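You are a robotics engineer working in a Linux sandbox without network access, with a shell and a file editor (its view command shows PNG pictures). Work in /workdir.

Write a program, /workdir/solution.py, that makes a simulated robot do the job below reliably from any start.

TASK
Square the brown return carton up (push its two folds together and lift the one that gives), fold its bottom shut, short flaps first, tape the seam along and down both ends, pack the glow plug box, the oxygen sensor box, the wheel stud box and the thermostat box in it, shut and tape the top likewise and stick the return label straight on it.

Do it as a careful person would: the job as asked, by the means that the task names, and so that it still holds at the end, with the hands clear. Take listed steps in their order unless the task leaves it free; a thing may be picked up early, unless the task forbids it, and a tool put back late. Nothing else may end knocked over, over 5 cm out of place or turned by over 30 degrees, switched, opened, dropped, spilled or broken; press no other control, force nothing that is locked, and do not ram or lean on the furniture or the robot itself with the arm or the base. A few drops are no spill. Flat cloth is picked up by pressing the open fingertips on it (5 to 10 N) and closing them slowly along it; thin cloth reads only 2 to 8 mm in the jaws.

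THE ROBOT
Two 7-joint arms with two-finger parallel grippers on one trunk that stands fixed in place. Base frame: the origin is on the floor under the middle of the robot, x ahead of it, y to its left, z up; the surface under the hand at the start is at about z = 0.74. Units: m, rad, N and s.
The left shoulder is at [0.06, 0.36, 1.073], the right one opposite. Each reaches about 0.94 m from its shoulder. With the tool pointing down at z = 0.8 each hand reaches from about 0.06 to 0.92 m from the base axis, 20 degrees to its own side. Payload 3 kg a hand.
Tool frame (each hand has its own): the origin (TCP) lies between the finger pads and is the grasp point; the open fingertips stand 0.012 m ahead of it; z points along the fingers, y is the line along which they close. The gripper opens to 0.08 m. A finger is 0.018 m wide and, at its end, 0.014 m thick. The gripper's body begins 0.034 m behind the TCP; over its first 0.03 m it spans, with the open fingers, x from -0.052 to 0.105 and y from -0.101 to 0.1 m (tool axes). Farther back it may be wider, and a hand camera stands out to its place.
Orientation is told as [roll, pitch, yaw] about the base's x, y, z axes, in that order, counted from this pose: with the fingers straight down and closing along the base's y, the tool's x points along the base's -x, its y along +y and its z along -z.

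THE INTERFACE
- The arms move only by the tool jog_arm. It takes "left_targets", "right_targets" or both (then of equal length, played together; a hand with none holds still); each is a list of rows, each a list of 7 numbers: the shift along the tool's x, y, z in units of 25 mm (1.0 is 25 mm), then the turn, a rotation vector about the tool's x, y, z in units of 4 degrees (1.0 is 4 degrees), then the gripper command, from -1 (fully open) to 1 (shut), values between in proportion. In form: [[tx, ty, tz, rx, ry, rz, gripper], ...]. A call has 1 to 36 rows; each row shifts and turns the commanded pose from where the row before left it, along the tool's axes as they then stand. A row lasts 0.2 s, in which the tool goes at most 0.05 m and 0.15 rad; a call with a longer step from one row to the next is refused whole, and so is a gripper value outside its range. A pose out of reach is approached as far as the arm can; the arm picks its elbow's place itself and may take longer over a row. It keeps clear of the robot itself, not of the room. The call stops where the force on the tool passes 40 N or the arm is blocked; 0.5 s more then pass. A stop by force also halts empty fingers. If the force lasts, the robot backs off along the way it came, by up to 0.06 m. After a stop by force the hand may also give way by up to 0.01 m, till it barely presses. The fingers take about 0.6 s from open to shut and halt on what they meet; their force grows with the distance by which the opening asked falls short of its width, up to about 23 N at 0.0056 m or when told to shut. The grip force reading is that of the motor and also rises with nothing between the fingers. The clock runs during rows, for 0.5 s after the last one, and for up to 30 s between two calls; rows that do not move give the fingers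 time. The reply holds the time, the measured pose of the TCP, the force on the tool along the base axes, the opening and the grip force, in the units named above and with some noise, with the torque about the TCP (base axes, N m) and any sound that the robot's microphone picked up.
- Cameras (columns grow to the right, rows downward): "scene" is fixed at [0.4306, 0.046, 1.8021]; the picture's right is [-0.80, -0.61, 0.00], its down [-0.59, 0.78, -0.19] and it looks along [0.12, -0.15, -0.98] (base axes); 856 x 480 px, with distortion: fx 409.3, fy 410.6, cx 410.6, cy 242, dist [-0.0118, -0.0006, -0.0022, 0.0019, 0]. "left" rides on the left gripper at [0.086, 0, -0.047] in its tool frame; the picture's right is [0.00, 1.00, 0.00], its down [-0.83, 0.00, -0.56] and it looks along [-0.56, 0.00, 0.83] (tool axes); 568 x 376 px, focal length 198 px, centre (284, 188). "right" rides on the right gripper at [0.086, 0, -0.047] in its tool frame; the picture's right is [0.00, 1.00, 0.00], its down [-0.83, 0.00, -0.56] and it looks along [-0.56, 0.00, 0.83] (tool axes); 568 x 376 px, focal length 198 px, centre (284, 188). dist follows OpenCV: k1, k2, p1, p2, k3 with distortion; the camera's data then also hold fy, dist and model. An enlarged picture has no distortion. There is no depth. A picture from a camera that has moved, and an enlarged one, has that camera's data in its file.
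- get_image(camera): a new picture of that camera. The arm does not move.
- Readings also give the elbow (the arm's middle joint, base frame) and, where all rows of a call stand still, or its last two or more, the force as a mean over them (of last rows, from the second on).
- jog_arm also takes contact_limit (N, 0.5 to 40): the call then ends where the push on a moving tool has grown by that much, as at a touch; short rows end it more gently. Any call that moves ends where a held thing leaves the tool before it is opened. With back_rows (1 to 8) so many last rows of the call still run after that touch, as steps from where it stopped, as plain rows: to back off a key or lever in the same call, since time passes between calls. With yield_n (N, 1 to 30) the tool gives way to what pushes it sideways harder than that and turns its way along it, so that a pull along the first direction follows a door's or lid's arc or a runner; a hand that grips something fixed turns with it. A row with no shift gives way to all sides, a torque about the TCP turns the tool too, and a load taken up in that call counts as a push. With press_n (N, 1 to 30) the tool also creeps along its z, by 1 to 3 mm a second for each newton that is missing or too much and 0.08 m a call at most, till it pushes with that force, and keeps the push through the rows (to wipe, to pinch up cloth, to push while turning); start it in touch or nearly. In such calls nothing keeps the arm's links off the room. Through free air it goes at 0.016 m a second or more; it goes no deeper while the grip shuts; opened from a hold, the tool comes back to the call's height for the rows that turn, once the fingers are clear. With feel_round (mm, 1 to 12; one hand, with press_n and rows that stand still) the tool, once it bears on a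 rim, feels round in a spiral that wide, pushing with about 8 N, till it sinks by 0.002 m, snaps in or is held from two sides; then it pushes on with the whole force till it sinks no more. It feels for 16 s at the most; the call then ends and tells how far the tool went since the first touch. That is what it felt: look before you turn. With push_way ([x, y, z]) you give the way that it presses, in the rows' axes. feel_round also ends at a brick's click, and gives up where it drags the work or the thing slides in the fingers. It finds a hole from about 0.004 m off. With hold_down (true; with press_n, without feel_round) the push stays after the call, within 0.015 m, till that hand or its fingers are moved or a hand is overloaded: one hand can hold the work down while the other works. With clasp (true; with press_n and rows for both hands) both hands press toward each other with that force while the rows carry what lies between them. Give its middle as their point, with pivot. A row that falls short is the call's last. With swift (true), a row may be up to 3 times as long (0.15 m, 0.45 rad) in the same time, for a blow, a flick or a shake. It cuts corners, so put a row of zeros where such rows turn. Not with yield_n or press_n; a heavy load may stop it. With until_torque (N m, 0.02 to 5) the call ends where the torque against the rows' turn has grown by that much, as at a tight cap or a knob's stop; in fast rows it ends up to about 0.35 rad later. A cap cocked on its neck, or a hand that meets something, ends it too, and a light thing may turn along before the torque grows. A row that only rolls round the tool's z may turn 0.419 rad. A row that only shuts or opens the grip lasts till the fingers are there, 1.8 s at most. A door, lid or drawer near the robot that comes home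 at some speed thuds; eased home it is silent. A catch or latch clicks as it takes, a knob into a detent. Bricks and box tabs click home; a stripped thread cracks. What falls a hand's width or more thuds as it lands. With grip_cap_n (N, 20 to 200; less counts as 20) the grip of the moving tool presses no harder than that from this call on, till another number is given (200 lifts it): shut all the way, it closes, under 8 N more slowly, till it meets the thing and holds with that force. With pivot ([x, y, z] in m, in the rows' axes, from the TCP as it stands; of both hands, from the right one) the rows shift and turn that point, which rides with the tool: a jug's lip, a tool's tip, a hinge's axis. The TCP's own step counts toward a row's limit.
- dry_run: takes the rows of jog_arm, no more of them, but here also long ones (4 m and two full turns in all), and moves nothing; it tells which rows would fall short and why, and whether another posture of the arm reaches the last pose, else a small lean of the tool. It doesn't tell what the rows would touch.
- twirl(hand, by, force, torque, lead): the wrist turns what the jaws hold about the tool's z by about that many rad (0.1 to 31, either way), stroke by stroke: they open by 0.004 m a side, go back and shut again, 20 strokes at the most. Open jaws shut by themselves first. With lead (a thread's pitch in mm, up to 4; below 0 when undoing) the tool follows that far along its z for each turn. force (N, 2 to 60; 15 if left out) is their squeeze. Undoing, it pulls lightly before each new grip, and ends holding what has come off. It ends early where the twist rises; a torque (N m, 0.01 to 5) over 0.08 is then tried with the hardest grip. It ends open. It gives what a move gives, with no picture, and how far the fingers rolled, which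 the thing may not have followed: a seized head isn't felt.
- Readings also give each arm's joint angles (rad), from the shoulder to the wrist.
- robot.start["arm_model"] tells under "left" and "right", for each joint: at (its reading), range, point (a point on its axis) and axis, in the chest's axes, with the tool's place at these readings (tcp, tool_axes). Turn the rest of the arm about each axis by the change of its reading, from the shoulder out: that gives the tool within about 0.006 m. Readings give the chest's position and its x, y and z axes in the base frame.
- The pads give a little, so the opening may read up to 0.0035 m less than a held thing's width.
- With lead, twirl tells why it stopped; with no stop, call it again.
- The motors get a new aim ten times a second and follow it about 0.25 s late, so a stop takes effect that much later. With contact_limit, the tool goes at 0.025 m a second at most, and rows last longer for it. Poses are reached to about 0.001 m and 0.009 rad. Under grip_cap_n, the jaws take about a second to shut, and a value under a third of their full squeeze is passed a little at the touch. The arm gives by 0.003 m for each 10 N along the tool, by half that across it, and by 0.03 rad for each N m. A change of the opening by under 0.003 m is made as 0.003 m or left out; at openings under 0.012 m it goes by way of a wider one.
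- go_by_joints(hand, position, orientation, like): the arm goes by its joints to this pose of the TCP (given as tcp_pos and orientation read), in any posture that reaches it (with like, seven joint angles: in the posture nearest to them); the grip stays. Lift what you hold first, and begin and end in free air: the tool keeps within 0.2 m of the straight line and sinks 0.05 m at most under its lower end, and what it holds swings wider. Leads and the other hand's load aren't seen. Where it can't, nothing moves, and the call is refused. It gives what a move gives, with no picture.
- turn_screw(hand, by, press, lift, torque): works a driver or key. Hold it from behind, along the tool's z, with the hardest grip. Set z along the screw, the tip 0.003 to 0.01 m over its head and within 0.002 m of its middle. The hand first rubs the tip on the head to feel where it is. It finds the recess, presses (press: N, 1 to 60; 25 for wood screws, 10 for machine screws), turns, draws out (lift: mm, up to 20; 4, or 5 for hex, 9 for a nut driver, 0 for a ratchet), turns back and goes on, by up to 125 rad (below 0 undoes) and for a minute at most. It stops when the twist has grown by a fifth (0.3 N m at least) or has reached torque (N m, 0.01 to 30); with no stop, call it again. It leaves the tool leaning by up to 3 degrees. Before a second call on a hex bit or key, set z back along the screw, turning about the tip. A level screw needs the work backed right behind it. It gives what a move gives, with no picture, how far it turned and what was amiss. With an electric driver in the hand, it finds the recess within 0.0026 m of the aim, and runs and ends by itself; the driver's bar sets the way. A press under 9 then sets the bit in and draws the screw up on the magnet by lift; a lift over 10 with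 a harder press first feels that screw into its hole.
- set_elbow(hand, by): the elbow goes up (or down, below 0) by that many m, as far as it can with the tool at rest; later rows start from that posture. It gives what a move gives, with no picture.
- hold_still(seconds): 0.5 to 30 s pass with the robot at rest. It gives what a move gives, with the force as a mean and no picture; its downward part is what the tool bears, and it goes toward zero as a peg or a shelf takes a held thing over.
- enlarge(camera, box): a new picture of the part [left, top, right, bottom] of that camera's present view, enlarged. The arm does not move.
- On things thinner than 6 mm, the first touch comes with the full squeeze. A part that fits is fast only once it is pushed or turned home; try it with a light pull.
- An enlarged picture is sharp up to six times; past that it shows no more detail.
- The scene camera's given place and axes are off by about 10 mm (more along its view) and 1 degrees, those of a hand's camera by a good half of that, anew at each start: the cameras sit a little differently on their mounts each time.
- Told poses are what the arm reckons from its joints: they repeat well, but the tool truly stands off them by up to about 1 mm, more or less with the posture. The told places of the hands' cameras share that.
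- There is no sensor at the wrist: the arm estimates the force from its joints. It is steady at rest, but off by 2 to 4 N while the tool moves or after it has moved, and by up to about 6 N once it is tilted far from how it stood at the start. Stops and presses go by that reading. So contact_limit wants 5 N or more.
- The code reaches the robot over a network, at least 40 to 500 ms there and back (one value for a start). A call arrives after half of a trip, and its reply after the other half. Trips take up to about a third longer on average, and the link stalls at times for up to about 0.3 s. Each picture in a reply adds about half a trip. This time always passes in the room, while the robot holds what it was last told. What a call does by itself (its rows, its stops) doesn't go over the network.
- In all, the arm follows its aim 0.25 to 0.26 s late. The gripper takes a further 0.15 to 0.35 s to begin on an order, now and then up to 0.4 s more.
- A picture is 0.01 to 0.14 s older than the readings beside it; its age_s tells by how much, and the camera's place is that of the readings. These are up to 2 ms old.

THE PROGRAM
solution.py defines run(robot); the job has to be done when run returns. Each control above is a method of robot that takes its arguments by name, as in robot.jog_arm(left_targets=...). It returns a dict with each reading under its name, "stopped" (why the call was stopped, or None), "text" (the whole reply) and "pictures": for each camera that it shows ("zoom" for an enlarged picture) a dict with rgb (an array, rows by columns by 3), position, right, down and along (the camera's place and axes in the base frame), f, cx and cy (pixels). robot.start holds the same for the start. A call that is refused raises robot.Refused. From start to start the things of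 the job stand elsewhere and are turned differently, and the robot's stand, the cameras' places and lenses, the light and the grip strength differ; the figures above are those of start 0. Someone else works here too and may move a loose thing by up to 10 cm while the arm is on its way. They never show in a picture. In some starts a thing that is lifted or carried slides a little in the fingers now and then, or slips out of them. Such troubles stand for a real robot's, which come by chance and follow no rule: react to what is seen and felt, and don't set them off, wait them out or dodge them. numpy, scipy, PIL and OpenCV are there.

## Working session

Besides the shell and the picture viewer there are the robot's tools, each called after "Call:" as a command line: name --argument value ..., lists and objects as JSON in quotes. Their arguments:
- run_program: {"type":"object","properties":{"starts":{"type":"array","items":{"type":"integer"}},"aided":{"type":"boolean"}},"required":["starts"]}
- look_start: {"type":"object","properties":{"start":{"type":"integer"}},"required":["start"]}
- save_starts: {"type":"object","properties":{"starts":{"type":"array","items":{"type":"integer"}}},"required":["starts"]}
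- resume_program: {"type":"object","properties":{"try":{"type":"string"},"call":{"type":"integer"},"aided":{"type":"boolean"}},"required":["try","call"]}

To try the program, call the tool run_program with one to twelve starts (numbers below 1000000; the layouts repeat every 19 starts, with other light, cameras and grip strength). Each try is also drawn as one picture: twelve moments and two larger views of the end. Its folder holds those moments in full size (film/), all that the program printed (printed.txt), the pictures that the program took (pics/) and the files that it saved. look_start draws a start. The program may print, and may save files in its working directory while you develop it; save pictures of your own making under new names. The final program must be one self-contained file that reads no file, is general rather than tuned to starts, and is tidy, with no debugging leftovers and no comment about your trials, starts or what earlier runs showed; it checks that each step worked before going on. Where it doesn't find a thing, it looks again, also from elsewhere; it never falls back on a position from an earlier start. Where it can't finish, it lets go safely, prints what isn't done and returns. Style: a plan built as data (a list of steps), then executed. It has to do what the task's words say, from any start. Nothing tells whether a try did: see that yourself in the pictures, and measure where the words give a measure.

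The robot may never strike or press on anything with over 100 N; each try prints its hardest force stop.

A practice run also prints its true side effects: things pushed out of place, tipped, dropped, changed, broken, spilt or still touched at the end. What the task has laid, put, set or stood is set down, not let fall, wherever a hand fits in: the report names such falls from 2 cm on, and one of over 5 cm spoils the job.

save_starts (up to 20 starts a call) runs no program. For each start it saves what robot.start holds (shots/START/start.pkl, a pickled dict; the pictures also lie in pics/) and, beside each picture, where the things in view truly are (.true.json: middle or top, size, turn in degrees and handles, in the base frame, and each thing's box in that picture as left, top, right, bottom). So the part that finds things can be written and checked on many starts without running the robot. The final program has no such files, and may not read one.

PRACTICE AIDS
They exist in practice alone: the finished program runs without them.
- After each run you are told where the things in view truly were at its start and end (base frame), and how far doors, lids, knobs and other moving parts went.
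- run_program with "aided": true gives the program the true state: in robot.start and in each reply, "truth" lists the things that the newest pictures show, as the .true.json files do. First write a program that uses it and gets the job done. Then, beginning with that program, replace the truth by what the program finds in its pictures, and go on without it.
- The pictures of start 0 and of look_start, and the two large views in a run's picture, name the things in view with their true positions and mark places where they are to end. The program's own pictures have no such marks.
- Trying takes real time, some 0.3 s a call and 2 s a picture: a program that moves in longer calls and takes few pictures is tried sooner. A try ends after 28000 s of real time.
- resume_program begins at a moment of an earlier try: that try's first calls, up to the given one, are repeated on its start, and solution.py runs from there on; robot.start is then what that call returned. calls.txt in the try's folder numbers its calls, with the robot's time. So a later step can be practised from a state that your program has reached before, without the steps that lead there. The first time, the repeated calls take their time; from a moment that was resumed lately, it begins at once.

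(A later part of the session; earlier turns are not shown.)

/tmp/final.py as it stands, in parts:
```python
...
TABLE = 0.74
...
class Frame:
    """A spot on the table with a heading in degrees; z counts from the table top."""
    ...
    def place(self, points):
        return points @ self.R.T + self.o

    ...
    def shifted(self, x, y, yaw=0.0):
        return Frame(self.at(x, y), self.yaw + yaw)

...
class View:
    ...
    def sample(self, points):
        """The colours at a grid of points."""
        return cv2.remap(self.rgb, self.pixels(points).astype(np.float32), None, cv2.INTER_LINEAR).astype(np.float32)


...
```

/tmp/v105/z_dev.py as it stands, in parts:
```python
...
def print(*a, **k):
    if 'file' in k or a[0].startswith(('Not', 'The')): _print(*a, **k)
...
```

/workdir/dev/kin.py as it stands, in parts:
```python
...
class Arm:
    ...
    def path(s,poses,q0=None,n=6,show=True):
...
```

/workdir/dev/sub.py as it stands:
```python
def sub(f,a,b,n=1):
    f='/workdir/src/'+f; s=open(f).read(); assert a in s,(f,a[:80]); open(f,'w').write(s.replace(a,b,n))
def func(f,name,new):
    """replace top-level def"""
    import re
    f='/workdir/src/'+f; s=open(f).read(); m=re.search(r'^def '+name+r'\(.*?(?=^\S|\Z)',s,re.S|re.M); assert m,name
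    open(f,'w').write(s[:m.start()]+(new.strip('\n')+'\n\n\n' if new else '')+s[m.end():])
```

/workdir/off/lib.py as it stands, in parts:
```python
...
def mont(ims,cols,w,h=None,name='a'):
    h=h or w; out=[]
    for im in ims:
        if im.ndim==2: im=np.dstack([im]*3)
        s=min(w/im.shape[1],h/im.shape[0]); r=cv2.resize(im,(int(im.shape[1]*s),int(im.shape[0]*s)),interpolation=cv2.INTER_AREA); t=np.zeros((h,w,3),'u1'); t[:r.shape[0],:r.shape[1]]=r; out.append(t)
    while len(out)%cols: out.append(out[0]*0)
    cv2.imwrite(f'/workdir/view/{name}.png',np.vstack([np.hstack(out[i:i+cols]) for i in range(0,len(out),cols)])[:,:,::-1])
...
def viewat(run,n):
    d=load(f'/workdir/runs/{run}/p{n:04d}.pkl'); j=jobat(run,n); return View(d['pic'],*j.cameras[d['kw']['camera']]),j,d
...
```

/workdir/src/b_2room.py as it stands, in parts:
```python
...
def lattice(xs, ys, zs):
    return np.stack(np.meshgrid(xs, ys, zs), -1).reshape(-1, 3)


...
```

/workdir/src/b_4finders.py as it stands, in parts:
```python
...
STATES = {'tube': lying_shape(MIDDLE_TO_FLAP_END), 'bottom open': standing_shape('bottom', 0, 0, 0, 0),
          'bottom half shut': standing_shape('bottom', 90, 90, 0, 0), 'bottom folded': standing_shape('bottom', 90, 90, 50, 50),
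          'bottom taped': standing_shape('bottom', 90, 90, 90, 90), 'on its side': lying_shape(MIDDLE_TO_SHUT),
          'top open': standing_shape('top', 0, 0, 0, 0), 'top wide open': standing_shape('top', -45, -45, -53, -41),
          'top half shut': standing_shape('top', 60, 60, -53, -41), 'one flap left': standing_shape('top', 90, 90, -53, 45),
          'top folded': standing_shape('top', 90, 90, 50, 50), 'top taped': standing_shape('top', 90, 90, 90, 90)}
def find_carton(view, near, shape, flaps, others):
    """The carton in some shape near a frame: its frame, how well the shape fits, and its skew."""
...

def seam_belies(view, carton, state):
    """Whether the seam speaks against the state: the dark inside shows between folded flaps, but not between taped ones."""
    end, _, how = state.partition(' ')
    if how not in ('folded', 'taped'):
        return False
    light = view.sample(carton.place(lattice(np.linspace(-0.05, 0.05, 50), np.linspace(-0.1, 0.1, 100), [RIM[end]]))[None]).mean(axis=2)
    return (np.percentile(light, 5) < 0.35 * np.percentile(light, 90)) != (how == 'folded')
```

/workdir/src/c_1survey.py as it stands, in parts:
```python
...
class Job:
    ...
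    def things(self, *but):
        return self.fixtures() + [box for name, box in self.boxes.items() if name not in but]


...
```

```bash
cd /workdir && for s in "top open" "one flap left" "top folded"; do echo $s; cat runs/{102,105,108,112}_*/log.txt | grep "   $s:" | sed 's/.*fits //' | tr -d "'" | awk -F, 'NF>2' | head -16; done; python3 - <<'E'
exec(open('/workdir/off/lib.py').read())
import re,os
ims=[]
for run in ('112_start270','112_start280'):
    seen=set()
    for l in open(f'/workdir/runs/{run}/log.txt'):
        m=re.search(r'#(\d+)\s+(on its side|top open|top half shut|one flap left|top folded):',l)
        if not m or m[2] in seen: continue
        seen.add(m[2]); n=int(m[1]); k=next((k for k in (n,n-1,n+1) if os.path.exists(f'/workdir/runs/{run}/p{k:04d}.pkl')),None)
        ims.append(viewat(run,k)[0].rgb[40:250,160:410])
mont(ims,5,280,235)
E
```

```text
top open
[0.971, *0.981, 0.975, *0.976, 0.959, *0.981]
[*0.975, 0.966, *0.977, 0.970]
[0.972, *0.981, 0.978, *0.977, 0.957, *0.981]
[*0.977, 0.971, *0.979, 0.980, *0.981, 0.952]
[0.966, *0.976, 0.982, *0.984]
[*0.976, 0.969, *0.986, 0.971]
[*0.977, 0.968, *0.988, 0.981]
[*0.972, 0.964, *0.987, 0.973]
[0.970, *0.982, 0.981, *0.969, 0.954, *0.982]
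[0.966, *0.977, 0.971, *0.974]
[*0.975, 0.965, *0.984, 0.972]
[0.972, *0.983, 0.978, *0.983]
[0.970, *0.981, 0.980, *0.982]
[0.969, *0.979, 0.972, *0.986]
[0.969, *0.977, 0.972, *0.983]
[*0.976, 0.964, *0.989, 0.976]
one flap left
[*0.982, 0.971, *0.965, 0.910]
[0.970, *0.981, 0.911, *0.970]
[*0.974, 0.963, *0.967, 0.909]
[0.969, *0.980, 0.911, *0.967]
[0.976, *0.984, 0.931, *0.970]
[*0.985, 0.975, *0.966, 0.912]
[*0.979, 0.967, *0.964, 0.911]
[*0.981, 0.971, *0.970, 0.918]
[0.973, *0.982, 0.916, *0.965]
[*0.978, 0.968, *0.968, 0.909]
[0.971, *0.980, 0.910, *0.968]
top folded
[*0.966, 0.957, *0.953, 0.909]
```

View /workdir/view/a.png

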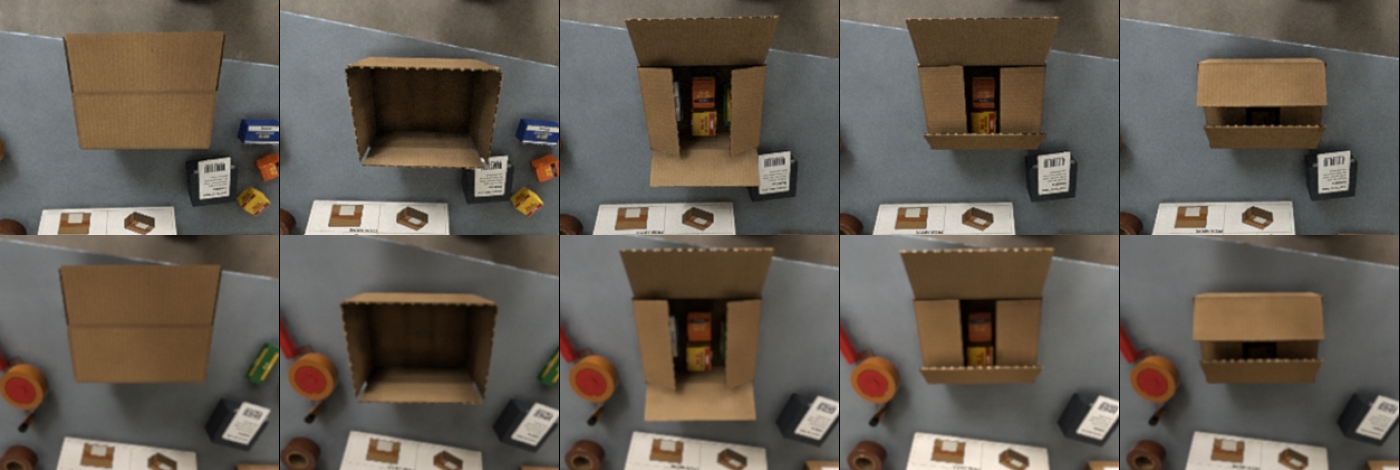

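```bash
cd /workdir && cat > off/m8.py <<'E'
exec(open('/workdir/off/lib.py').read())
import re,os,collections
R=collections.defaultdict(list)
for d in sorted(glob.glob('/workdir/runs/1[01]*_start*/log.txt')):
    run=d.split('/')[-2]
    if int(run[:3]) not in (105,108,112): continue
    seen=set(); P=sorted(int(f[-8:-4]) for f in glob.glob(f'/workdir/runs/{run}/p[01]*.pkl'))
    for l in open(d):
        m=re.search(r'#(\d+)\s+([a-z ]+): \[\s*(\S+?)\s+(\S+?)\s*\] (-?\d+).*fits (\[.*\])',l)
        if not m or m[2] in seen: continue
        seen.add(m[2]); n=int(m[1]); nv=sum(x[0]=='*' for x in eval(m[6])); i=0
        for k in [k for k in P if k>=n]:
            v,j,dd=viewat(run,k)
            if dd['kw']['camera']!='right': continue
            c=j.station.shifted(float(m[3])/1000,float(m[4])/1000); c=Frame(c.o,j.station.yaw+int(m[5]))
            shape,flaps=STATES[m[2]]; top=shape(0,0,0,0,*flaps)[0][:,2].max()-TABLE
            light=v.sample(c.place(lattice(np.linspace(-0.05,0.05,50),np.linspace(-0.1,0.1,100),[top]))[None]).mean(axis=2)
            R[m[2],i].append((np.percentile(light,5)/np.percentile(light,90),np.percentile(light,5)/v.table.mean()))
            i+=1
            if i==nv: break
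for s,r in R.items(): r=np.array(r); print(s,len(r),r.min(0),r.max(0))
E
python3 off/m8.py
```

```text
('tube', 0) 35 [0.74 0.61] [0.9  1.02]
('bottom open', 0) 35 [0.07 0.02] [0.14 0.04]
('bottom half shut', 0) 35 [0.03 0.02] [0.07 0.06]
('bottom folded', 0) 35 [0.01 0.01] [0.02 0.03]
('bottom taped', 0) 35 [0.68 0.62] [0.83 0.91]
('bottom taped', 1) 35 [0.64 0.57] [0.8  0.91]
('on its side', 0) 35 [0.72 0.69] [0.87 0.99]
('top open', 0) 35 [0.2  0.04] [0.36 0.1 ]
('top open', 1) 10 [0.2  0.05] [0.29 0.08]
('top wide open', 0) 35 [0.19 0.13] [0.33 0.22]
('top half shut', 0) 35 [0.03 0.03] [0.07 0.07]
('one flap left', 0) 35 [0.03 0.02] [0.17 0.18]
('one flap left', 1) 8 [0.04 0.04] [0.09 0.1 ]
('top folded', 0) 35 [0.02 0.02] [0.07 0.09]
('top taped', 0) 35 [0.69 0.6 ] [0.8  0.87]
('top taped', 1) 35 [0.66 0.63] [0.78 0.9 ]
('bottom taped', 2) 9 [0.69 0.64] [0.8  0.88]
('top open', 2) 1 [0.32 0.07] [0.32 0.07]
('top folded', 1) 1 [0.03 0.04] [0.03 0.04]
('top taped', 2) 1 [0.77 0.91] [0.77 0.91]
```

```bash
cd /workdir && python3 - <<'E'
exec(open('/workdir/dev/sub.py').read())
func('b_4finders.py','seam_belies','''
def shade_belies(view, carton, shape, flaps):
    """Whether the shades speak against a shape: the dark inside shows from above just when some flap there is not shut."""
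    top = shape(0, 0, 0, 0, *flaps)[0][:, 2].max() - TABLE
    light = view.sample(carton.place(lattice(np.linspace(-0.05, 0.05, 50), np.linspace(-0.1, 0.1, 100), [top]))[None]).mean(axis=2)
    return (np.percentile(light, 5) < 0.35 * view.table.mean()) != any(angle < 90 for angle in flaps)
''')
sub('c_1survey.py',"seam_belies(view, carton, state)","shade_belies(view, carton, *STATES[state])")
E
cat > off/m9.py <<'E'
exec(open('/workdir/off/lib.py').read())
import re,os,collections
R=collections.defaultdict(list); S=list(STATES)
for d in sorted(glob.glob('/workdir/runs/1[01]*_start*/log.txt')):
    run=d.split('/')[-2]
    if int(run[:3]) not in (108,112): continue
    seen=set(); P=sorted(int(f[-8:-4]) for f in glob.glob(f'/workdir/runs/{run}/p[01]*.pkl'))
    for l in open(d):
        m=re.search(r'#(\d+)\s+([a-z ]+): \[\s*(\S+?)\s+(\S+?)\s*\] (-?\d+).*fits (\[.*\])',l)
        if not m or m[2] in seen: continue
        seen.add(m[2]); n=int(m[1])
        for k in [k for k in P if k>=n]:
            v,j,dd=viewat(run,k)
            if dd['kw']['camera']!='right': continue
            c=j.station.shifted(float(m[3])/1000,float(m[4])/1000); c=Frame(c.o,j.station.yaw+int(m[5])); i=S.index(m[2]); sc={}
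            for s in S[max(0,i-1):i+2]:
                f,sh,_=find_carton(v,c,*STATES[s],j.things()); sc[s]=sh-0.04*shade_belies(v,f,*STATES[s])
            R[m[2]].append(sc.pop(m[2])-max(sc.values()))
            break
for s,r in R.items(): print(s,len(r),np.round(np.sort(r)[:4]*1000))
E
time python3 off/m9.py; src/F
```

```text
tube 23 [84. 85. 93. 97.]
bottom open 23 [ 78.  94. 104. 109.]
bottom half shut 23 [37. 41. 43. 45.]
bottom folded 23 [60. 61. 61. 62.]
bottom taped 23 [ 7.  7. 10. 10.]
on its side 23 [31. 31. 31. 31.]
top open 23 [47. 50. 51. 51.]
top wide open 23 [206. 231. 235. 237.]
top half shut 23 [120. 120. 125. 127.]
one flap left 23 [ 8.  9. 10. 10.]
top folded 23 [15. 18. 19. 22.]
top taped 23 [36. 36. 36. 36.]
undefined set() unused set()
2125 lines, longest 166
real	2m22.759s
user	2m16.083s
sys	0m7.673s
```

Call:
run_program --starts '[285,286,287,290,291,292,293,294,295,296,321,322]'

```text
start 285: the program ran to its end; ended at 1342 s after 773 calls; force stops 0; side effects: none; picture: runs/114_start285/film.png
truly, at the start (base frame, m): brown return carton middle [0.6, -0.165, 0.742], turned -90.0 degrees; glow plug box middle [0.655, 0.221, 0.754], turned 79.0 degrees; brown return carton inside top [0.555, -0.165, 0.828], turned -90.0 degrees; oxygen sensor box middle [0.597, 0.029, 0.762], turned 47.0 degrees; wheel stud box middle [0.492, 0.152, 0.76], turned 50.0 degrees; thermostat box middle [0.486, 0.035, 0.765], turned 131.0 degrees; return label middle [0.705, 0.095, 0.815], turned -90.0 degrees; label feeder middle [0.731, 0.095, 0.777], turned -90.0 degrees; brown return carton back wall middle [0.6, -0.335, 0.752], turned to 178.0 degrees (shut 90.0, open 0.0); brown return carton back bottom flap middle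 [0.506, -0.335, 0.752], turned to 0.0 degrees (shut 90.0, open 0.0); brown return carton front bottom flap middle [0.506, -0.165, 0.742], turned to 0.0 degrees (shut 90.0, open 0.0); brown return carton left wall middle [0.6, -0.13, 0.749], turned to 2.0 degrees (shut 90.0, open 0.0); brown return carton left bottom flap middle [0.51, -0.13, 0.749], turned to 0.0 degrees (shut 90.0, open 0.0); brown return carton back top flap middle [0.694, -0.335, 0.752], turned to 0.0 degrees (shut 90.0, open 0.0); brown return carton front top flap middle [0.694, -0.165, 0.742], turned to 0.0 degrees (shut 90.0, open 0.0); brown return carton left top flap middle [0.69, -0.13, 0.749], turned to 0.0 degrees (shut 90.0, open 0.0)
truly, at the end (base frame, m): brown return carton middle [0.649, -0.212, 0.792], turned -82.0 degrees; return label middle [0.519, -0.227, 0.845], turned -173.0 degrees; brown return carton right top flap middle [0.572, -0.304, 0.839], turned to 89.9 degrees (shut 90.0, open 0.0); brown return carton back top flap middle [0.521, -0.235, 0.843], turned to 90.2 degrees (shut 90.0, open 0.0); brown return carton right wall middle [0.579, -0.347, 0.792], turned to 88.0 degrees (shut 90.0, open 0.0)
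truly, parts that move: brown return carton back wall turns from 90 (shut) to 0 (open) degrees: 178 at the start, 45.5 to 178 on the way, 92 at the end; brown return carton back bottom flap turns from 90 (shut) to 0 (open) degrees: 0 at the start, 0 to 90.3 on the way, 90 at the end; brown return carton front bottom flap turns from 90 (shut) to 0 (open) degrees: 0 at the start, 0 to 90.3 on the way, 90 at the end; brown return carton left wall turns from 90 (shut) to 0 (open) degrees: 2 at the start, 2 to 134.5 on the way, 88 at the end; brown return carton left bottom flap turns from 90 (shut) to 0 (open) degrees: 0 at the start, -2.2 to 143.7 on the way, 89.7 at the end; brown return carton back top flap turns from 90 (shut) to 0 (open) degrees: 0 at the start, -94.5 to 90.3 on the way, 90.2 at the end; brown return carton front top flap turns from 90 (shut) to 0 (open) degrees: 0 at the start, -74.4 to 90.3 on the way, 90.1 at the end; brown return carton left top flap turns from 90 (shut) to 0 (open) degrees: 0 at the start, -82 to 102.4 on the way, 89.9 at the end
pack the wheel stud box: a move was cut short: stopped in row 4 (left hand): the held thing left the tool; the commanded pose is now the measured one
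The carton is packed, taped and labelled.

start 286: the program ran to its end; ended at 1278 s after 705 calls; force stops 0; side effects: none; picture: runs/114_start286/film.png
truly, at the start (base frame, m): brown return carton middle [0.7, -0.065, 0.742], turned -90.0 degrees; glow plug box middle [0.552, 0.184, 0.754], turned 175.0 degrees; brown return carton inside top [0.655, -0.065, 0.828], turned -90.0 degrees; oxygen sensor box middle [0.688, 0.144, 0.762], turned -120.0 degrees; wheel stud box middle [0.594, 0.322, 0.76], turned -155.0 degrees; thermostat box middle [0.68, 0.349, 0.765], turned -151.0 degrees; return label middle [0.805, 0.195, 0.815], turned -90.0 degrees; brown return carton back bottom flap middle [0.606, -0.235, 0.752], turned to 0.0 degrees (shut 90.0, open 0.0); brown return carton front bottom flap middle [0.606, -0.065, 0.742], turned to 0.0 degrees (shut 90.0, open 0.0); brown return carton back wall middle [0.7, -0.235, 0.752], turned to 178.0 degrees (shut 90.0, open 0.0); brown return carton left bottom flap middle [0.61, -0.03, 0.749], turned to 0.0 degrees (shut 90.0, open 0.0); brown return carton left wall middle [0.7, -0.03, 0.749], turned to 2.0 degrees (shut 90.0, open 0.0); brown return carton back top flap middle [0.794, -0.235, 0.752], turned to 0.0 degrees (shut 90.0, open 0.0); brown return carton front top flap middle [0.794, -0.065, 0.742], turned to 0.0 degrees (shut 90.0, open 0.0); brown return carton left top flap middle [0.79, -0.03, 0.749], turned to 0.0 degrees (shut 90.0, open 0.0); red tape gun middle [0.714, -0.488, 0.769], turned 5.0 degrees
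truly, at the end (base frame, m): brown return carton middle [0.72, -0.147, 0.792], turned -83.0 degrees; return label middle [0.591, -0.163, 0.845], turned -173.0 degrees
truly, parts that move: brown return carton back bottom flap turns from 90 (shut) to 0 (open) degrees: 0 at the start, 0 to 90.3 on the way, 90 at the end; brown return carton front bottom flap turns from 90 (shut) to 0 (open) degrees: 0 at the start, 0 to 90.3 on the way, 90 at the end; brown return carton back wall turns from 90 (shut) to 0 (open) degrees: 178 at the start, 45.5 to 178 on the way, 92.2 at the end; brown return carton left bottom flap turns from 90 (shut) to 0 (open) degrees: 0 at the start, -0.7 to 147.2 on the way, 89.7 at the end; brown return carton left wall turns from 90 (shut) to 0 (open) degrees: 2 at the start, 2 to 134.5 on the way, 87.8 at the end; brown return carton back top flap turns from 90 (shut) to 0 (open) degrees: 0 at the start, -94.9 to 90.3 on the way, 90.1 at the end; brown return carton front top flap turns from 90 (shut) to 0 (open) degrees: 0 at the start, -74.5 to 90.3 on the way, 90.1 at the end; brown return carton left top flap turns from 90 (shut) to 0 (open) degrees: 0 at the start, -82.2 to 103.4 on the way, 89.9 at the end
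The carton is packed, taped and labelled.

start 287: the program ran to its end; ended at 1161 s after 691 calls; force stops 0; side effects: none; picture: runs/114_start287/film.png
truly, at the start (base frame, m): brown return carton middle [0.501, -0.104, 0.742], turned -84.0 degrees; glow plug box middle [0.536, 0.109, 0.754], turned -47.0 degrees; brown return carton inside top [0.456, -0.109, 0.828], turned -84.0 degrees; oxygen sensor box middle [0.714, 0.286, 0.762], turned 155.0 degrees; wheel stud box middle [0.445, 0.316, 0.76], turned 45.0 degrees; thermostat box middle [0.596, 0.247, 0.765], turned -112.0 degrees; return label middle [0.69, 0.112, 0.815], turned -97.0 degrees; brown return carton back top flap middle [0.612, -0.263, 0.752], turned to 0.0 degrees (shut 90.0, open 0.0); brown return carton back wall middle [0.519, -0.273, 0.752], turned to 178.0 degrees (shut 90.0, open 0.0); brown return carton back bottom flap middle [0.426, -0.283, 0.752], turned to 0.0 degrees (shut 90.0, open 0.0); brown return carton front top flap middle [0.594, -0.094, 0.742], turned to 0.0 degrees (shut 90.0, open 0.0); brown return carton left top flap middle [0.586, -0.06, 0.749], turned to 0.0 degrees (shut 90.0, open 0.0); brown return carton left wall middle [0.497, -0.069, 0.749], turned to 2.0 degrees (shut 90.0, open 0.0); label feeder middle [0.716, 0.109, 0.777], turned -97.0 degrees; brown return carton front bottom flap middle [0.407, -0.115, 0.742], turned to 0.0 degrees (shut 90.0, open 0.0); brown return carton left bottom flap middle [0.407, -0.079, 0.749], turned to 0.0 degrees (shut 90.0, open 0.0)
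truly, at the end (base frame, m): brown return carton middle [0.647, -0.197, 0.792], turned -82.0 degrees; return label middle [0.517, -0.215, 0.845], turned -171.0 degrees; brown return carton right top flap middle [0.572, -0.289, 0.839], turned to 89.9 degrees (shut 90.0, open 0.0)
truly, parts that move: brown return carton back top flap turns from 90 (shut) to 0 (open) degrees: 0 at the start, -93.7 to 90.3 on the way, 90.2 at the end; brown return carton back wall turns from 90 (shut) to 0 (open) degrees: 178 at the start, 45.6 to 178 on the way, 91.2 at the end; brown return carton back bottom flap turns from 90 (shut) to 0 (open) degrees: 0 at the start, 0 to 90.3 on the way, 90 at the end; brown return carton front top flap turns from 90 (shut) to 0 (open) degrees: 0 at the start, -74.5 to 90.3 on the way, 90.2 at the end; brown return carton left top flap turns from 90 (shut) to 0 (open) degrees: 0 at the start, -81.9 to 100.5 on the way, 89.9 at the end; brown return carton left wall turns from 90 (shut) to 0 (open) degrees: 2 at the start, 2 to 134.4 on the way, 88.8 at the end; brown return carton front bottom flap turns from 90 (shut) to 0 (open) degrees: 0 at the start, 0 to 90.3 on the way, 90 at the end; brown return carton left bottom flap turns from 90 (shut) to 0 (open) degrees: 0 at the start, -0.1 to 140.8 on the way, 89.7 at the end
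The carton is packed, taped and labelled.

start 290: the program ran to its end; ended at 1373 s after 735 calls; force stops 0; side effects: none; picture: runs/114_start290/film.png
truly, at the start (base frame, m): brown return carton middle [0.683, -0.201, 0.742], turned -89.0 degrees; glow plug box middle [0.507, 0.063, 0.754], turned 46.0 degrees; brown return carton inside top [0.638, -0.202, 0.828], turned -89.0 degrees; oxygen sensor box middle [0.744, -0.025, 0.762], turned -5.0 degrees; wheel stud box middle [0.539, 0.179, 0.76], turned -129.0 degrees; thermostat box middle [0.621, 0.009, 0.765], turned 96.0 degrees; return label middle [0.729, 0.139, 0.815], turned -117.0 degrees; label feeder middle [0.752, 0.127, 0.777], turned -117.0 degrees; brown return carton back bottom flap middle [0.593, -0.373, 0.752], turned to 0.0 degrees (shut 90.0, open 0.0); brown return carton front bottom flap middle [0.589, -0.204, 0.742], turned to 0.0 degrees (shut 90.0, open 0.0); brown return carton back wall middle [0.687, -0.371, 0.752], turned to 178.0 degrees (shut 90.0, open 0.0); brown return carton left bottom flap middle [0.592, -0.168, 0.749], turned to 0.0 degrees (shut 90.0, open 0.0); brown return carton left wall middle [0.682, -0.166, 0.749], turned to 2.0 degrees (shut 90.0, open 0.0); brown return carton back top flap middle [0.781, -0.369, 0.752], turned to 0.0 degrees (shut 90.0, open 0.0); brown return carton front top flap middle [0.777, -0.199, 0.742], turned to 0.0 degrees (shut 90.0, open 0.0); brown return carton left top flap middle [0.772, -0.164, 0.749], turned to 0.0 degrees (shut 90.0, open 0.0)
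truly, at the end (base frame, m): brown return carton middle [0.662, -0.183, 0.792], turned -82.0 degrees; return label middle [0.534, -0.199, 0.845], turned -172.0 degrees
truly, parts that move: brown return carton back bottom flap turns from 90 (shut) to 0 (open) degrees: 0 at the start, 0 to 90.3 on the way, 90 at the end; brown return carton front bottom flap turns from 90 (shut) to 0 (open) degrees: 0 at the start, 0 to 90.3 on the way, 90 at the end; brown return carton back wall turns from 90 (shut) to 0 (open) degrees: 178 at the start, 45.7 to 178 on the way, 92.2 at the end; brown return carton left bottom flap turns from 90 (shut) to 0 (open) degrees: 0 at the start, -1.1 to 147 on the way, 89.7 at the end; brown return carton left wall turns from 90 (shut) to 0 (open) degrees: 2 at the start, 2 to 134.3 on the way, 87.8 at the end; brown return carton back top flap turns from 90 (shut) to 0 (open) degrees: 0 at the start, -93.7 to 90.3 on the way, 90.2 at the end; brown return carton front top flap turns from 90 (shut) to 0 (open) degrees: 0 at the start, -75.3 to 90.3 on the way, 90.1 at the end; brown return carton left top flap turns from 90 (shut) to 0 (open) degrees: 0 at the start, -82.6 to 101.7 on the way, 89.9 at the end
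The carton is packed, taped and labelled.

start 291: the program ran to its end; ended at 1355 s after 694 calls; force stops 0; side effects: none; picture: runs/114_start291/film.png
truly, at the start (base frame, m): brown return carton middle [0.404, -0.193, 0.742], turned -87.0 degrees; glow plug box middle [0.305, 0.076, 0.754], turned 73.0 degrees; brown return carton inside top [0.36, -0.196, 0.828], turned -87.0 degrees; oxygen sensor box middle [0.425, 0.05, 0.762], turned -93.0 degrees; wheel stud box middle [0.359, 0.182, 0.76], turned -179.0 degrees; thermostat box middle [0.408, 0.255, 0.765], turned 1.0 degrees; return label middle [0.555, 0.095, 0.815], turned -90.0 degrees; label feeder middle [0.581, 0.095, 0.777], turned -90.0 degrees; brown return carton back top flap middle [0.508, -0.357, 0.752], turned to 0.0 degrees (shut 90.0, open 0.0); brown return carton front top flap middle [0.498, -0.187, 0.742], turned to 0.0 degrees (shut 90.0, open 0.0); brown return carton left top flap middle [0.492, -0.153, 0.749], turned to 0.0 degrees (shut 90.0, open 0.0); brown return carton back wall middle [0.415, -0.363, 0.752], turned to 178.0 degrees (shut 90.0, open 0.0); leaflet middle [0.829, -0.25, 0.873], turned -90.0 degrees; brown return carton left wall middle [0.402, -0.158, 0.749], turned to 2.0 degrees (shut 90.0, open 0.0); brown return carton back bottom flap middle [0.321, -0.368, 0.752], turned to 0.0 degrees (shut 90.0, open 0.0); brown return carton front bottom flap middle [0.311, -0.199, 0.742], turned to 0.0 degrees (shut 90.0, open 0.0)
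truly, at the end (base frame, m): brown return carton middle [0.568, -0.233, 0.792], turned -89.0 degrees; return label middle [0.439, -0.233, 0.845], turned -179.0 degrees; red tape gun middle [0.466, -0.587, 0.769], turned 6.0 degrees; brown return carton right top flap middle [0.481, -0.316, 0.839], turned to 89.9 degrees (shut 90.0, open 0.0); brown return carton right wall middle [0.483, -0.359, 0.792], turned to 87.8 degrees (shut 90.0, open 0.0); brown return carton back top flap middle [0.438, -0.241, 0.843], turned to 90.2 degrees (shut 90.0, open 0.0); brown return carton back wall middle [0.395, -0.242, 0.792], turned to 92.2 degrees (shut 90.0, open 0.0); brown return carton front top flap middle [0.525, -0.234, 0.843], turned to 90.1 degrees (shut 90.0, open 0.0)
truly, parts that move: brown return carton back top flap turns from 90 (shut) to 0 (open) degrees: 0 at the start, -93.9 to 90.3 on the way, 90.2 at the end; brown return carton front top flap turns from 90 (shut) to 0 (open) degrees: 0 at the start, -75.8 to 90.3 on the way, 90.1 at the end; brown return carton left top flap turns from 90 (shut) to 0 (open) degrees: 0 at the start, -82.9 to 102.1 on the way, 89.9 at the end; brown return carton back wall turns from 90 (shut) to 0 (open) degrees: 178 at the start, 46.9 to 178 on the way, 92.2 at the end; brown return carton left wall turns from 90 (shut) to 0 (open) degrees: 2 at the start, 2 to 133.1 on the way, 87.8 at the end; brown return carton back bottom flap turns from 90 (shut) to 0 (open) degrees: 0 at the start, 0 to 90.3 on the way, 90 at the end; brown return carton front bottom flap turns from 90 (shut) to 0 (open) degrees: 0 at the start, 0 to 90.3 on the way, 90 at the end; brown return carton left bottom flap turns from 90 (shut)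 to 0 (open) degrees: 0 at the start, -2 to 145.1 on the way, 89.7 at the end
The carton is packed, taped and labelled.

start 292: the program ran to its end; ended at 1169 s after 716 calls; force stops 0; side effects: none; picture: runs/114_start292/film.png
truly, at the start (base frame, m): brown return carton middle [0.631, -0.091, 0.742], turned -91.0 degrees; glow plug box middle [0.407, -0.154, 0.754], turned 36.0 degrees; brown return carton inside top [0.586, -0.09, 0.828], turned -91.0 degrees; oxygen sensor box middle [0.484, 0.095, 0.762], turned -94.0 degrees; wheel stud box middle [0.397, 0.2, 0.76], turned -68.0 degrees; thermostat box middle [0.423, -0.03, 0.765], turned -48.0 degrees; return label middle [0.632, 0.117, 0.815], turned -69.0 degrees; label feeder middle [0.656, 0.126, 0.777], turned -69.0 degrees; brown return carton back bottom flap middle [0.533, -0.259, 0.752], turned to 0.0 degrees (shut 90.0, open 0.0); brown return carton back wall middle [0.627, -0.261, 0.752], turned to 178.0 degrees (shut 90.0, open 0.0); brown return carton left wall middle [0.632, -0.056, 0.749], turned to 2.0 degrees (shut 90.0, open 0.0); brown return carton left top flap middle [0.722, -0.058, 0.749], turned to 0.0 degrees (shut 90.0, open 0.0); brown return carton back top flap middle [0.721, -0.263, 0.752], turned to 0.0 degrees (shut 90.0, open 0.0); brown return carton left bottom flap middle [0.542, -0.054, 0.749], turned to 0.0 degrees (shut 90.0, open 0.0); water pump box middle [0.96, 0.27, 0.805], turned -85.0 degrees; brown return carton front top flap middle [0.725, -0.093, 0.742], turned to 0.0 degrees (shut 90.0, open 0.0)
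truly, at the end (base frame, m): brown return carton middle [0.641, -0.209, 0.792], turned -83.0 degrees; return label middle [0.513, -0.221, 0.845], turned -174.0 degrees; brown return carton right top flap middle [0.563, -0.301, 0.839], turned to 89.9 degrees (shut 90.0, open 0.0); brown return carton right wall middle [0.569, -0.343, 0.792], turned to 88.1 degrees (shut 90.0, open 0.0); brown return carton back top flap middle [0.512, -0.23, 0.843], turned to 90.2 degrees (shut 90.0, open 0.0)
truly, parts that move: brown return carton back bottom flap turns from 90 (shut) to 0 (open) degrees: 0 at the start, 0 to 90.3 on the way, 90 at the end; brown return carton back wall turns from 90 (shut) to 0 (open) degrees: 178 at the start, 45.9 to 178 on the way, 91.9 at the end; brown return carton left wall turns from 90 (shut) to 0 (open) degrees: 2 at the start, 2 to 134.1 on the way, 88.1 at the end; brown return carton left top flap turns from 90 (shut) to 0 (open) degrees: 0 at the start, -82.1 to 102.4 on the way, 89.9 at the end; brown return carton back top flap turns from 90 (shut) to 0 (open) degrees: 0 at the start, -93.4 to 90.3 on the way, 90.2 at the end; brown return carton left bottom flap turns from 90 (shut) to 0 (open) degrees: 0 at the start, -1.8 to 143.6 on the way, 89.7 at the end; brown return carton front top flap turns from 90 (shut) to 0 (open) degrees: 0 at the start, -75 to 90.3 on the way, 90.2 at the end; brown return carton front bottom flap turns from 90 (shut) to 0 (open) degrees: 0 at the start, 0 to 90.3 on the way, 90 at the end
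The carton is packed, taped and labelled.

start 293: the program ran to its end; ended at 1631 s after 771 calls; force stops 0; side effects: none; picture: runs/114_start293/film.png
truly, at the start (base frame, m): brown return carton middle [0.742, -0.166, 0.742], turned -93.0 degrees; glow plug box middle [0.603, 0.112, 0.754], turned -115.0 degrees; brown return carton inside top [0.698, -0.164, 0.828], turned -93.0 degrees; oxygen sensor box middle [0.635, 0.235, 0.762], turned -16.0 degrees; wheel stud box middle [0.738, 0.109, 0.76], turned 43.0 degrees; thermostat box middle [0.726, 0.011, 0.765], turned -116.0 degrees; return label middle [0.874, 0.045, 0.815], turned -105.0 degrees; brown return carton back bottom flap middle [0.64, -0.331, 0.752], turned to 0.0 degrees (shut 90.0, open 0.0); brown return carton back wall middle [0.734, -0.336, 0.752], turned to 178.0 degrees (shut 90.0, open 0.0); brown return carton front bottom flap middle [0.649, -0.161, 0.742], turned to 0.0 degrees (shut 90.0, open 0.0); brown return carton left bottom flap middle [0.654, -0.126, 0.749], turned to 0.0 degrees (shut 90.0, open 0.0); brown return carton back top flap middle [0.827, -0.341, 0.752], turned to 0.0 degrees (shut 90.0, open 0.0); brown return carton left wall middle [0.744, -0.131, 0.749], turned to 2.0 degrees (shut 90.0, open 0.0); red tape gun middle [0.757, -0.531, 0.769], turned 12.0 degrees; brown return carton front top flap middle [0.836, -0.171, 0.742], turned to 0.0 degrees (shut 90.0, open 0.0); brown return carton left top flap middle [0.834, -0.136, 0.749], turned to 0.0 degrees (shut 90.0, open 0.0)
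truly, at the end (base frame, m): brown return carton middle [0.717, -0.131, 0.792], turned -81.0 degrees; return label middle [0.588, -0.149, 0.845], turned -171.0 degrees
truly, parts that move: brown return carton back bottom flap turns from 90 (shut) to 0 (open) degrees: 0 at the start, 0 to 90.3 on the way, 90 at the end; brown return carton back wall turns from 90 (shut) to 0 (open) degrees: 178 at the start, 46.1 to 178 on the way, 91.3 at the end; brown return carton front bottom flap turns from 90 (shut) to 0 (open) degrees: 0 at the start, 0 to 90.3 on the way, 90 at the end; brown return carton left bottom flap turns from 90 (shut) to 0 (open) degrees: 0 at the start, -0.7 to 144.1 on the way, 89.7 at the end; brown return carton back top flap turns from 90 (shut) to 0 (open) degrees: 0 at the start, -94.2 to 90.3 on the way, 90.1 at the end; brown return carton left wall turns from 90 (shut) to 0 (open) degrees: 2 at the start, 2 to 133.9 on the way, 88.7 at the end; brown return carton front top flap turns from 90 (shut) to 0 (open) degrees: 0 at the start, -74.7 to 90.3 on the way, 90.1 at the end; brown return carton left top flap turns from 90 (shut) to 0 (open) degrees: 0 at the start, -82 to 100.9 on the way, 89.9 at the end
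The carton is packed, taped and labelled.

start 294: the program ran to its end; ended at 1465 s after 700 calls; force stops 0; side effects: none; picture: runs/114_start294/film.png
truly, at the start (base frame, m): brown return carton middle [0.6, -0.115, 0.742], turned -90.0 degrees; glow plug box middle [0.446, 0.271, 0.754], turned -112.0 degrees; brown return carton inside top [0.555, -0.115, 0.828], turned -90.0 degrees; oxygen sensor box middle [0.683, 0.274, 0.762], turned 120.0 degrees; wheel stud box middle [0.542, 0.318, 0.76], turned -87.0 degrees; thermostat box middle [0.564, 0.074, 0.765], turned -117.0 degrees; return label middle [0.705, 0.145, 0.815], turned -90.0 degrees; brown return carton back wall middle [0.6, -0.285, 0.752], turned to 178.0 degrees (shut 90.0, open 0.0); brown return carton back bottom flap middle [0.506, -0.285, 0.752], turned to 0.0 degrees (shut 90.0, open 0.0); brown return carton back top flap middle [0.694, -0.285, 0.752], turned to 0.0 degrees (shut 90.0, open 0.0); brown return carton left wall middle [0.6, -0.08, 0.749], turned to 2.0 degrees (shut 90.0, open 0.0); brown return carton front bottom flap middle [0.506, -0.115, 0.742], turned to 0.0 degrees (shut 90.0, open 0.0); brown return carton front top flap middle [0.694, -0.115, 0.742], turned to 0.0 degrees (shut 90.0, open 0.0); brown return carton left bottom flap middle [0.51, -0.08, 0.749], turned to 0.0 degrees (shut 90.0, open 0.0); brown return carton left top flap middle [0.69, -0.08, 0.749], turned to 0.0 degrees (shut 90.0, open 0.0); label feeder middle [0.731, 0.145, 0.777], turned -90.0 degrees
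truly, at the end (base frame, m): brown return carton middle [0.654, -0.185, 0.792], turned -82.0 degrees; return label middle [0.527, -0.203, 0.845], turned -171.0 degrees
truly, parts that move: brown return carton back wall turns from 90 (shut) to 0 (open) degrees: 178 at the start, 45.6 to 178 on the way, 91.7 at the end; brown return carton back bottom flap turns from 90 (shut) to 0 (open) degrees: 0 at the start, 0 to 90.3 on the way, 90 at the end; brown return carton back top flap turns from 90 (shut) to 0 (open) degrees: 0 at the start, -93.3 to 90.3 on the way, 90.1 at the end; brown return carton left wall turns from 90 (shut) to 0 (open) degrees: 2 at the start, 2 to 134.4 on the way, 88.3 at the end; brown return carton front bottom flap turns from 90 (shut) to 0 (open) degrees: 0 at the start, 0 to 90.3 on the way, 90 at the end; brown return carton front top flap turns from 90 (shut) to 0 (open) degrees: 0 at the start, -74.6 to 90.3 on the way, 90.1 at the end; brown return carton left bottom flap turns from 90 (shut) to 0 (open) degrees: 0 at the start, -1.1 to 142.8 on the way, 89.7 at the end; brown return carton left top flap turns from 90 (shut) to 0 (open) degrees: 0 at the start, -81.5 to 100.5 on the way, 89.9 at the end
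The carton is packed, taped and labelled.

start 295: the program ran to its end; ended at 1320 s after 753 calls; force stops 0; side effects: none; picture: runs/114_start295/film.png
truly, at the start (base frame, m): brown return carton middle [0.69, -0.203, 0.742], turned -74.0 degrees; glow plug box middle [0.593, 0.064, 0.754], turned -88.0 degrees; brown return carton inside top [0.647, -0.216, 0.828], turned -74.0 degrees; oxygen sensor box middle [0.706, 0.0, 0.762], turned 163.0 degrees; wheel stud box middle [0.717, 0.092, 0.76], turned 92.0 degrees; thermostat box middle [0.681, 0.289, 0.765], turned 15.0 degrees; return label middle [0.83, 0.093, 0.815], turned -88.0 degrees; brown return carton left bottom flap middle [0.593, -0.195, 0.749], turned to 0.0 degrees (shut 90.0, open 0.0); brown return carton front bottom flap middle [0.6, -0.23, 0.742], turned to 0.0 degrees (shut 90.0, open 0.0); brown return carton back bottom flap middle [0.648, -0.393, 0.752], turned to 0.0 degrees (shut 90.0, open 0.0); brown return carton left wall middle [0.68, -0.169, 0.749], turned to 2.0 degrees (shut 90.0, open 0.0); brown return carton back wall middle [0.738, -0.366, 0.752], turned to 178.0 degrees (shut 90.0, open 0.0); brown return carton left top flap middle [0.766, -0.144, 0.749], turned to 0.0 degrees (shut 90.0, open 0.0); brown return carton front top flap middle [0.78, -0.177, 0.742], turned to 0.0 degrees (shut 90.0, open 0.0)
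truly, at the end (base frame, m): brown return carton middle [0.718, -0.153, 0.792], turned -82.0 degrees; return label middle [0.59, -0.169, 0.845], turned -172.0 degrees
truly, parts that move: brown return carton left bottom flap turns from 90 (shut) to 0 (open) degrees: 0 at the start, -1.8 to 143 on the way, 89.7 at the end; brown return carton front bottom flap turns from 90 (shut) to 0 (open) degrees: 0 at the start, 0 to 90.3 on the way, 90 at the end; brown return carton back bottom flap turns from 90 (shut) to 0 (open) degrees: 0 at the start, 0 to 90.3 on the way, 90 at the end; brown return carton left wall turns from 90 (shut) to 0 (open) degrees: 2 at the start, 2 to 134.6 on the way, 88.7 at the end; brown return carton back wall turns from 90 (shut) to 0 (open) degrees: 178 at the start, 45.4 to 178 on the way, 91.3 at the end; brown return carton left top flap turns from 90 (shut) to 0 (open) degrees: 0 at the start, -81.5 to 102.8 on the way, 89.9 at the end; brown return carton front top flap turns from 90 (shut) to 0 (open) degrees: 0 at the start, -76.2 to 90.3 on the way, 90.1 at the end; brown return carton back top flap turns from 90 (shut) to 0 (open) degrees: 0 at the start, -94.3 to 90.3 on the way, 90.2 at the end
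The carton is packed, taped and labelled.

start 296: the program ran to its end; ended at 1166 s after 702 calls; force stops 0; side effects: none; picture: runs/114_start296/film.png
truly, at the start (base frame, m): brown return carton middle [0.447, -0.119, 0.742], turned -76.0 degrees; glow plug box middle [0.549, 0.073, 0.754], turned 160.0 degrees; brown return carton inside top [0.404, -0.129, 0.828], turned -76.0 degrees; oxygen sensor box middle [0.541, 0.168, 0.762], turned 164.0 degrees; wheel stud box middle [0.408, 0.153, 0.76], turned 14.0 degrees; thermostat box middle [0.533, 0.304, 0.765], turned -162.0 degrees; return label middle [0.689, 0.082, 0.815], turned -118.0 degrees; brown return carton back top flap middle [0.579, -0.261, 0.752], turned to 0.0 degrees (shut 90.0, open 0.0); brown return carton back wall middle [0.488, -0.284, 0.752], turned to 178.0 degrees (shut 90.0, open 0.0); brown return carton front top flap middle [0.539, -0.096, 0.742], turned to 0.0 degrees (shut 90.0, open 0.0); brown return carton left top flap middle [0.527, -0.063, 0.749], turned to 0.0 degrees (shut 90.0, open 0.0); label feeder middle [0.712, 0.069, 0.777], turned -118.0 degrees; brown return carton left wall middle [0.439, -0.085, 0.749], turned to 2.0 degrees (shut 90.0, open 0.0); brown return carton back bottom flap middle [0.397, -0.306, 0.752], turned to 0.0 degrees (shut 90.0, open 0.0); brown return carton front bottom flap middle [0.356, -0.141, 0.742], turned to 0.0 degrees (shut 90.0, open 0.0); brown return carton left bottom flap middle [0.352, -0.106, 0.749], turned to 0.0 degrees (shut 90.0, open 0.0)
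truly, at the end (base frame, m): brown return carton middle [0.62, -0.225, 0.792], turned -86.0 degrees; return label middle [0.492, -0.232, 0.845], turned -176.0 degrees; brown return carton right top flap middle [0.539, -0.313, 0.839], turned to 89.9 degrees (shut 90.0, open 0.0); brown return carton right wall middle [0.543, -0.356, 0.792], turned to 88.2 degrees (shut 90.0, open 0.0); brown return carton back top flap middle [0.491, -0.24, 0.843], turned to 90.2 degrees (shut 90.0, open 0.0); brown return carton back wall middle [0.448, -0.244, 0.792], turned to 91.8 degrees (shut 90.0, open 0.0)
truly, parts that move: brown return carton back top flap turns from 90 (shut) to 0 (open) degrees: 0 at the start, -93.8 to 90.3 on the way, 90.2 at the end; brown return carton back wall turns from 90 (shut) to 0 (open) degrees: 178 at the start, 45.6 to 178 on the way, 91.8 at the end; brown return carton front top flap turns from 90 (shut) to 0 (open) degrees: 0 at the start, -75.5 to 90.3 on the way, 90.2 at the end; brown return carton left top flap turns from 90 (shut) to 0 (open) degrees: 0 at the start, -82.5 to 99.7 on the way, 89.9 at the end; brown return carton left wall turns from 90 (shut) to 0 (open) degrees: 2 at the start, 2 to 134.4 on the way, 88.2 at the end; brown return carton back bottom flap turns from 90 (shut) to 0 (open) degrees: 0 at the start, 0 to 90.3 on the way, 90 at the end; brown return carton front bottom flap turns from 90 (shut) to 0 (open) degrees: 0 at the start, 0 to 90.3 on the way, 90 at the end; brown return carton left bottom flap turns from 90 (shut) to 0 (open) degrees: 0 at the start, -0.9 to 144.6 on the way, 89.7 at the end
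The carton is packed, taped and labelled.

start 321: the program ran to its end; ended at 1805 s after 965 calls; force stops 0; side effects: none; picture: runs/114_start321/film.png
truly, at the start (base frame, m): brown return carton middle [0.579, -0.255, 0.742], turned -66.0 degrees; glow plug box middle [0.691, 0.201, 0.754], turned 16.0 degrees; brown return carton inside top [0.538, -0.273, 0.828], turned -66.0 degrees; oxygen sensor box middle [0.645, -0.014, 0.762], turned 30.0 degrees; wheel stud box middle [0.556, 0.102, 0.76], turned -56.0 degrees; thermostat box middle [0.699, 0.107, 0.765], turned 90.0 degrees; return label middle [0.823, 0.013, 0.815], turned -105.0 degrees; brown return carton back bottom flap middle [0.563, -0.448, 0.752], turned to 0.0 degrees (shut 90.0, open 0.0); brown return carton back wall middle [0.649, -0.409, 0.752], turned to 178.0 degrees (shut 90.0, open 0.0); brown return carton front bottom flap middle [0.493, -0.293, 0.742], turned to 0.0 degrees (shut 90.0, open 0.0); brown return carton left bottom flap middle [0.482, -0.26, 0.749], turned to 0.0 degrees (shut 90.0, open 0.0); brown return carton left wall middle [0.564, -0.223, 0.749], turned to 2.0 degrees (shut 90.0, open 0.0); brown return carton back top flap middle [0.734, -0.371, 0.752], turned to 0.0 degrees (shut 90.0, open 0.0); brown return carton front top flap middle [0.664, -0.216, 0.742], turned to 0.0 degrees (shut 90.0, open 0.0); brown return carton left top flap middle [0.646, -0.186, 0.749], turned to 0.0 degrees (shut 90.0, open 0.0); red tape gun middle [0.718, -0.598, 0.769], turned 0.0 degrees
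truly, at the end (base frame, m): brown return carton middle [0.657, -0.18, 0.792], turned -82.0 degrees; return label middle [0.528, -0.196, 0.845], turned -172.0 degrees
truly, parts that move: brown return carton back bottom flap turns from 90 (shut) to 0 (open) degrees: 0 at the start, 0 to 90.3 on the way, 90 at the end; brown return carton back wall turns from 90 (shut) to 0 (open) degrees: 178 at the start, 45.5 to 178 on the way, 91.4 at the end; brown return carton front bottom flap turns from 90 (shut) to 0 (open) degrees: 0 at the start, 0 to 90.3 on the way, 90 at the end; brown return carton left bottom flap turns from 90 (shut) to 0 (open) degrees: 0 at the start, -0.8 to 149.5 on the way, 89.7 at the end; brown return carton left wall turns from 90 (shut) to 0 (open) degrees: 2 at the start, 2 to 134.5 on the way, 88.6 at the end; brown return carton back top flap turns from 90 (shut) to 0 (open) degrees: 0 at the start, -94.6 to 90.3 on the way, 90.2 at the end; brown return carton front top flap turns from 90 (shut) to 0 (open) degrees: 0 at the start, -74.5 to 90.3 on the way, 90.1 at the end; brown return carton left top flap turns from 90 (shut) to 0 (open) degrees: 0 at the start, -83.3 to 102.6 on the way, 89.9 at the end
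tape the bottom: the tape gun is not in its place
pack the oxygen sensor box: a move was cut short: stopped in row 8 (left hand): the held thing left the tool; the commanded pose is now the measured one
pack the wheel stud box: a move was cut short: stopped in row 5 (left hand): the held thing left the tool; the commanded pose is now the measured one
tape the top: a move was cut short: stopped in row 22 (right hand): the held thing left the tool; the commanded pose is now the measured one
The carton is packed, taped and labelled.

start 322: the program ran to its end; ended at 1365 s after 755 calls; force stops 0; side effects: none; picture: runs/114_start322/film.png
truly, at the start (base frame, m): brown return carton middle [0.715, -0.202, 0.742], turned -88.0 degrees; glow plug box middle [0.56, -0.023, 0.754], turned 100.0 degrees; brown return carton inside top [0.671, -0.203, 0.828], turned -88.0 degrees; oxygen sensor box middle [0.707, 0.001, 0.762], turned -104.0 degrees; wheel stud box middle [0.623, 0.236, 0.76], turned -153.0 degrees; thermostat box middle [0.721, 0.183, 0.765], turned -163.0 degrees; return label middle [0.829, 0.089, 0.815], turned -117.0 degrees; brown return carton left bottom flap middle [0.625, -0.169, 0.749], turned to 0.0 degrees (shut 90.0, open 0.0); brown return carton front bottom flap middle [0.622, -0.204, 0.742], turned to 0.0 degrees (shut 90.0, open 0.0); brown return carton back bottom flap middle [0.626, -0.374, 0.752], turned to 0.0 degrees (shut 90.0, open 0.0); brown return carton left wall middle [0.714, -0.167, 0.749], turned to 2.0 degrees (shut 90.0, open 0.0)
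truly, at the end (base frame, m): brown return carton middle [0.716, -0.148, 0.792], turned -83.0 degrees; return label middle [0.589, -0.163, 0.845], turned -172.0 degrees
truly, parts that move: brown return carton left bottom flap turns from 90 (shut) to 0 (open) degrees: 0 at the start, -1.2 to 145.5 on the way, 89.7 at the end; brown return carton front bottom flap turns from 90 (shut) to 0 (open) degrees: 0 at the start, 0 to 90.3 on the way, 90 at the end; brown return carton back bottom flap turns from 90 (shut) to 0 (open) degrees: 0 at the start, 0 to 90.3 on the way, 90 at the end; brown return carton left wall turns from 90 (shut) to 0 (open) degrees: 2 at the start, 2 to 133.9 on the way, 88.7 at the end; brown return carton back wall turns from 90 (shut) to 0 (open) degrees: 178 at the start, 46.1 to 178 on the way, 91.3 at the end; brown return carton back top flap turns from 90 (shut) to 0 (open) degrees: 0 at the start, -93.5 to 90.3 on the way, 90.2 at the end; brown return carton left top flap turns from 90 (shut) to 0 (open) degrees: 0 at the start, -82.3 to 101.6 on the way, 89.9 at the end; brown return carton front top flap turns from 90 (shut) to 0 (open) degrees: 0 at the start, -75.2 to 90.3 on the way, 90.1 at the end
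square the carton up: the fingers did not get a proper hold
The carton is packed, taped and labelled.
```

```bash
cd /workdir; mkdir -p src/old/v114 && cp src/[abcz]_*.py src/old/v114/ && cp solution.py src/old/v114/solution_final.py; dev/END 114
```

```text
(no output)
```

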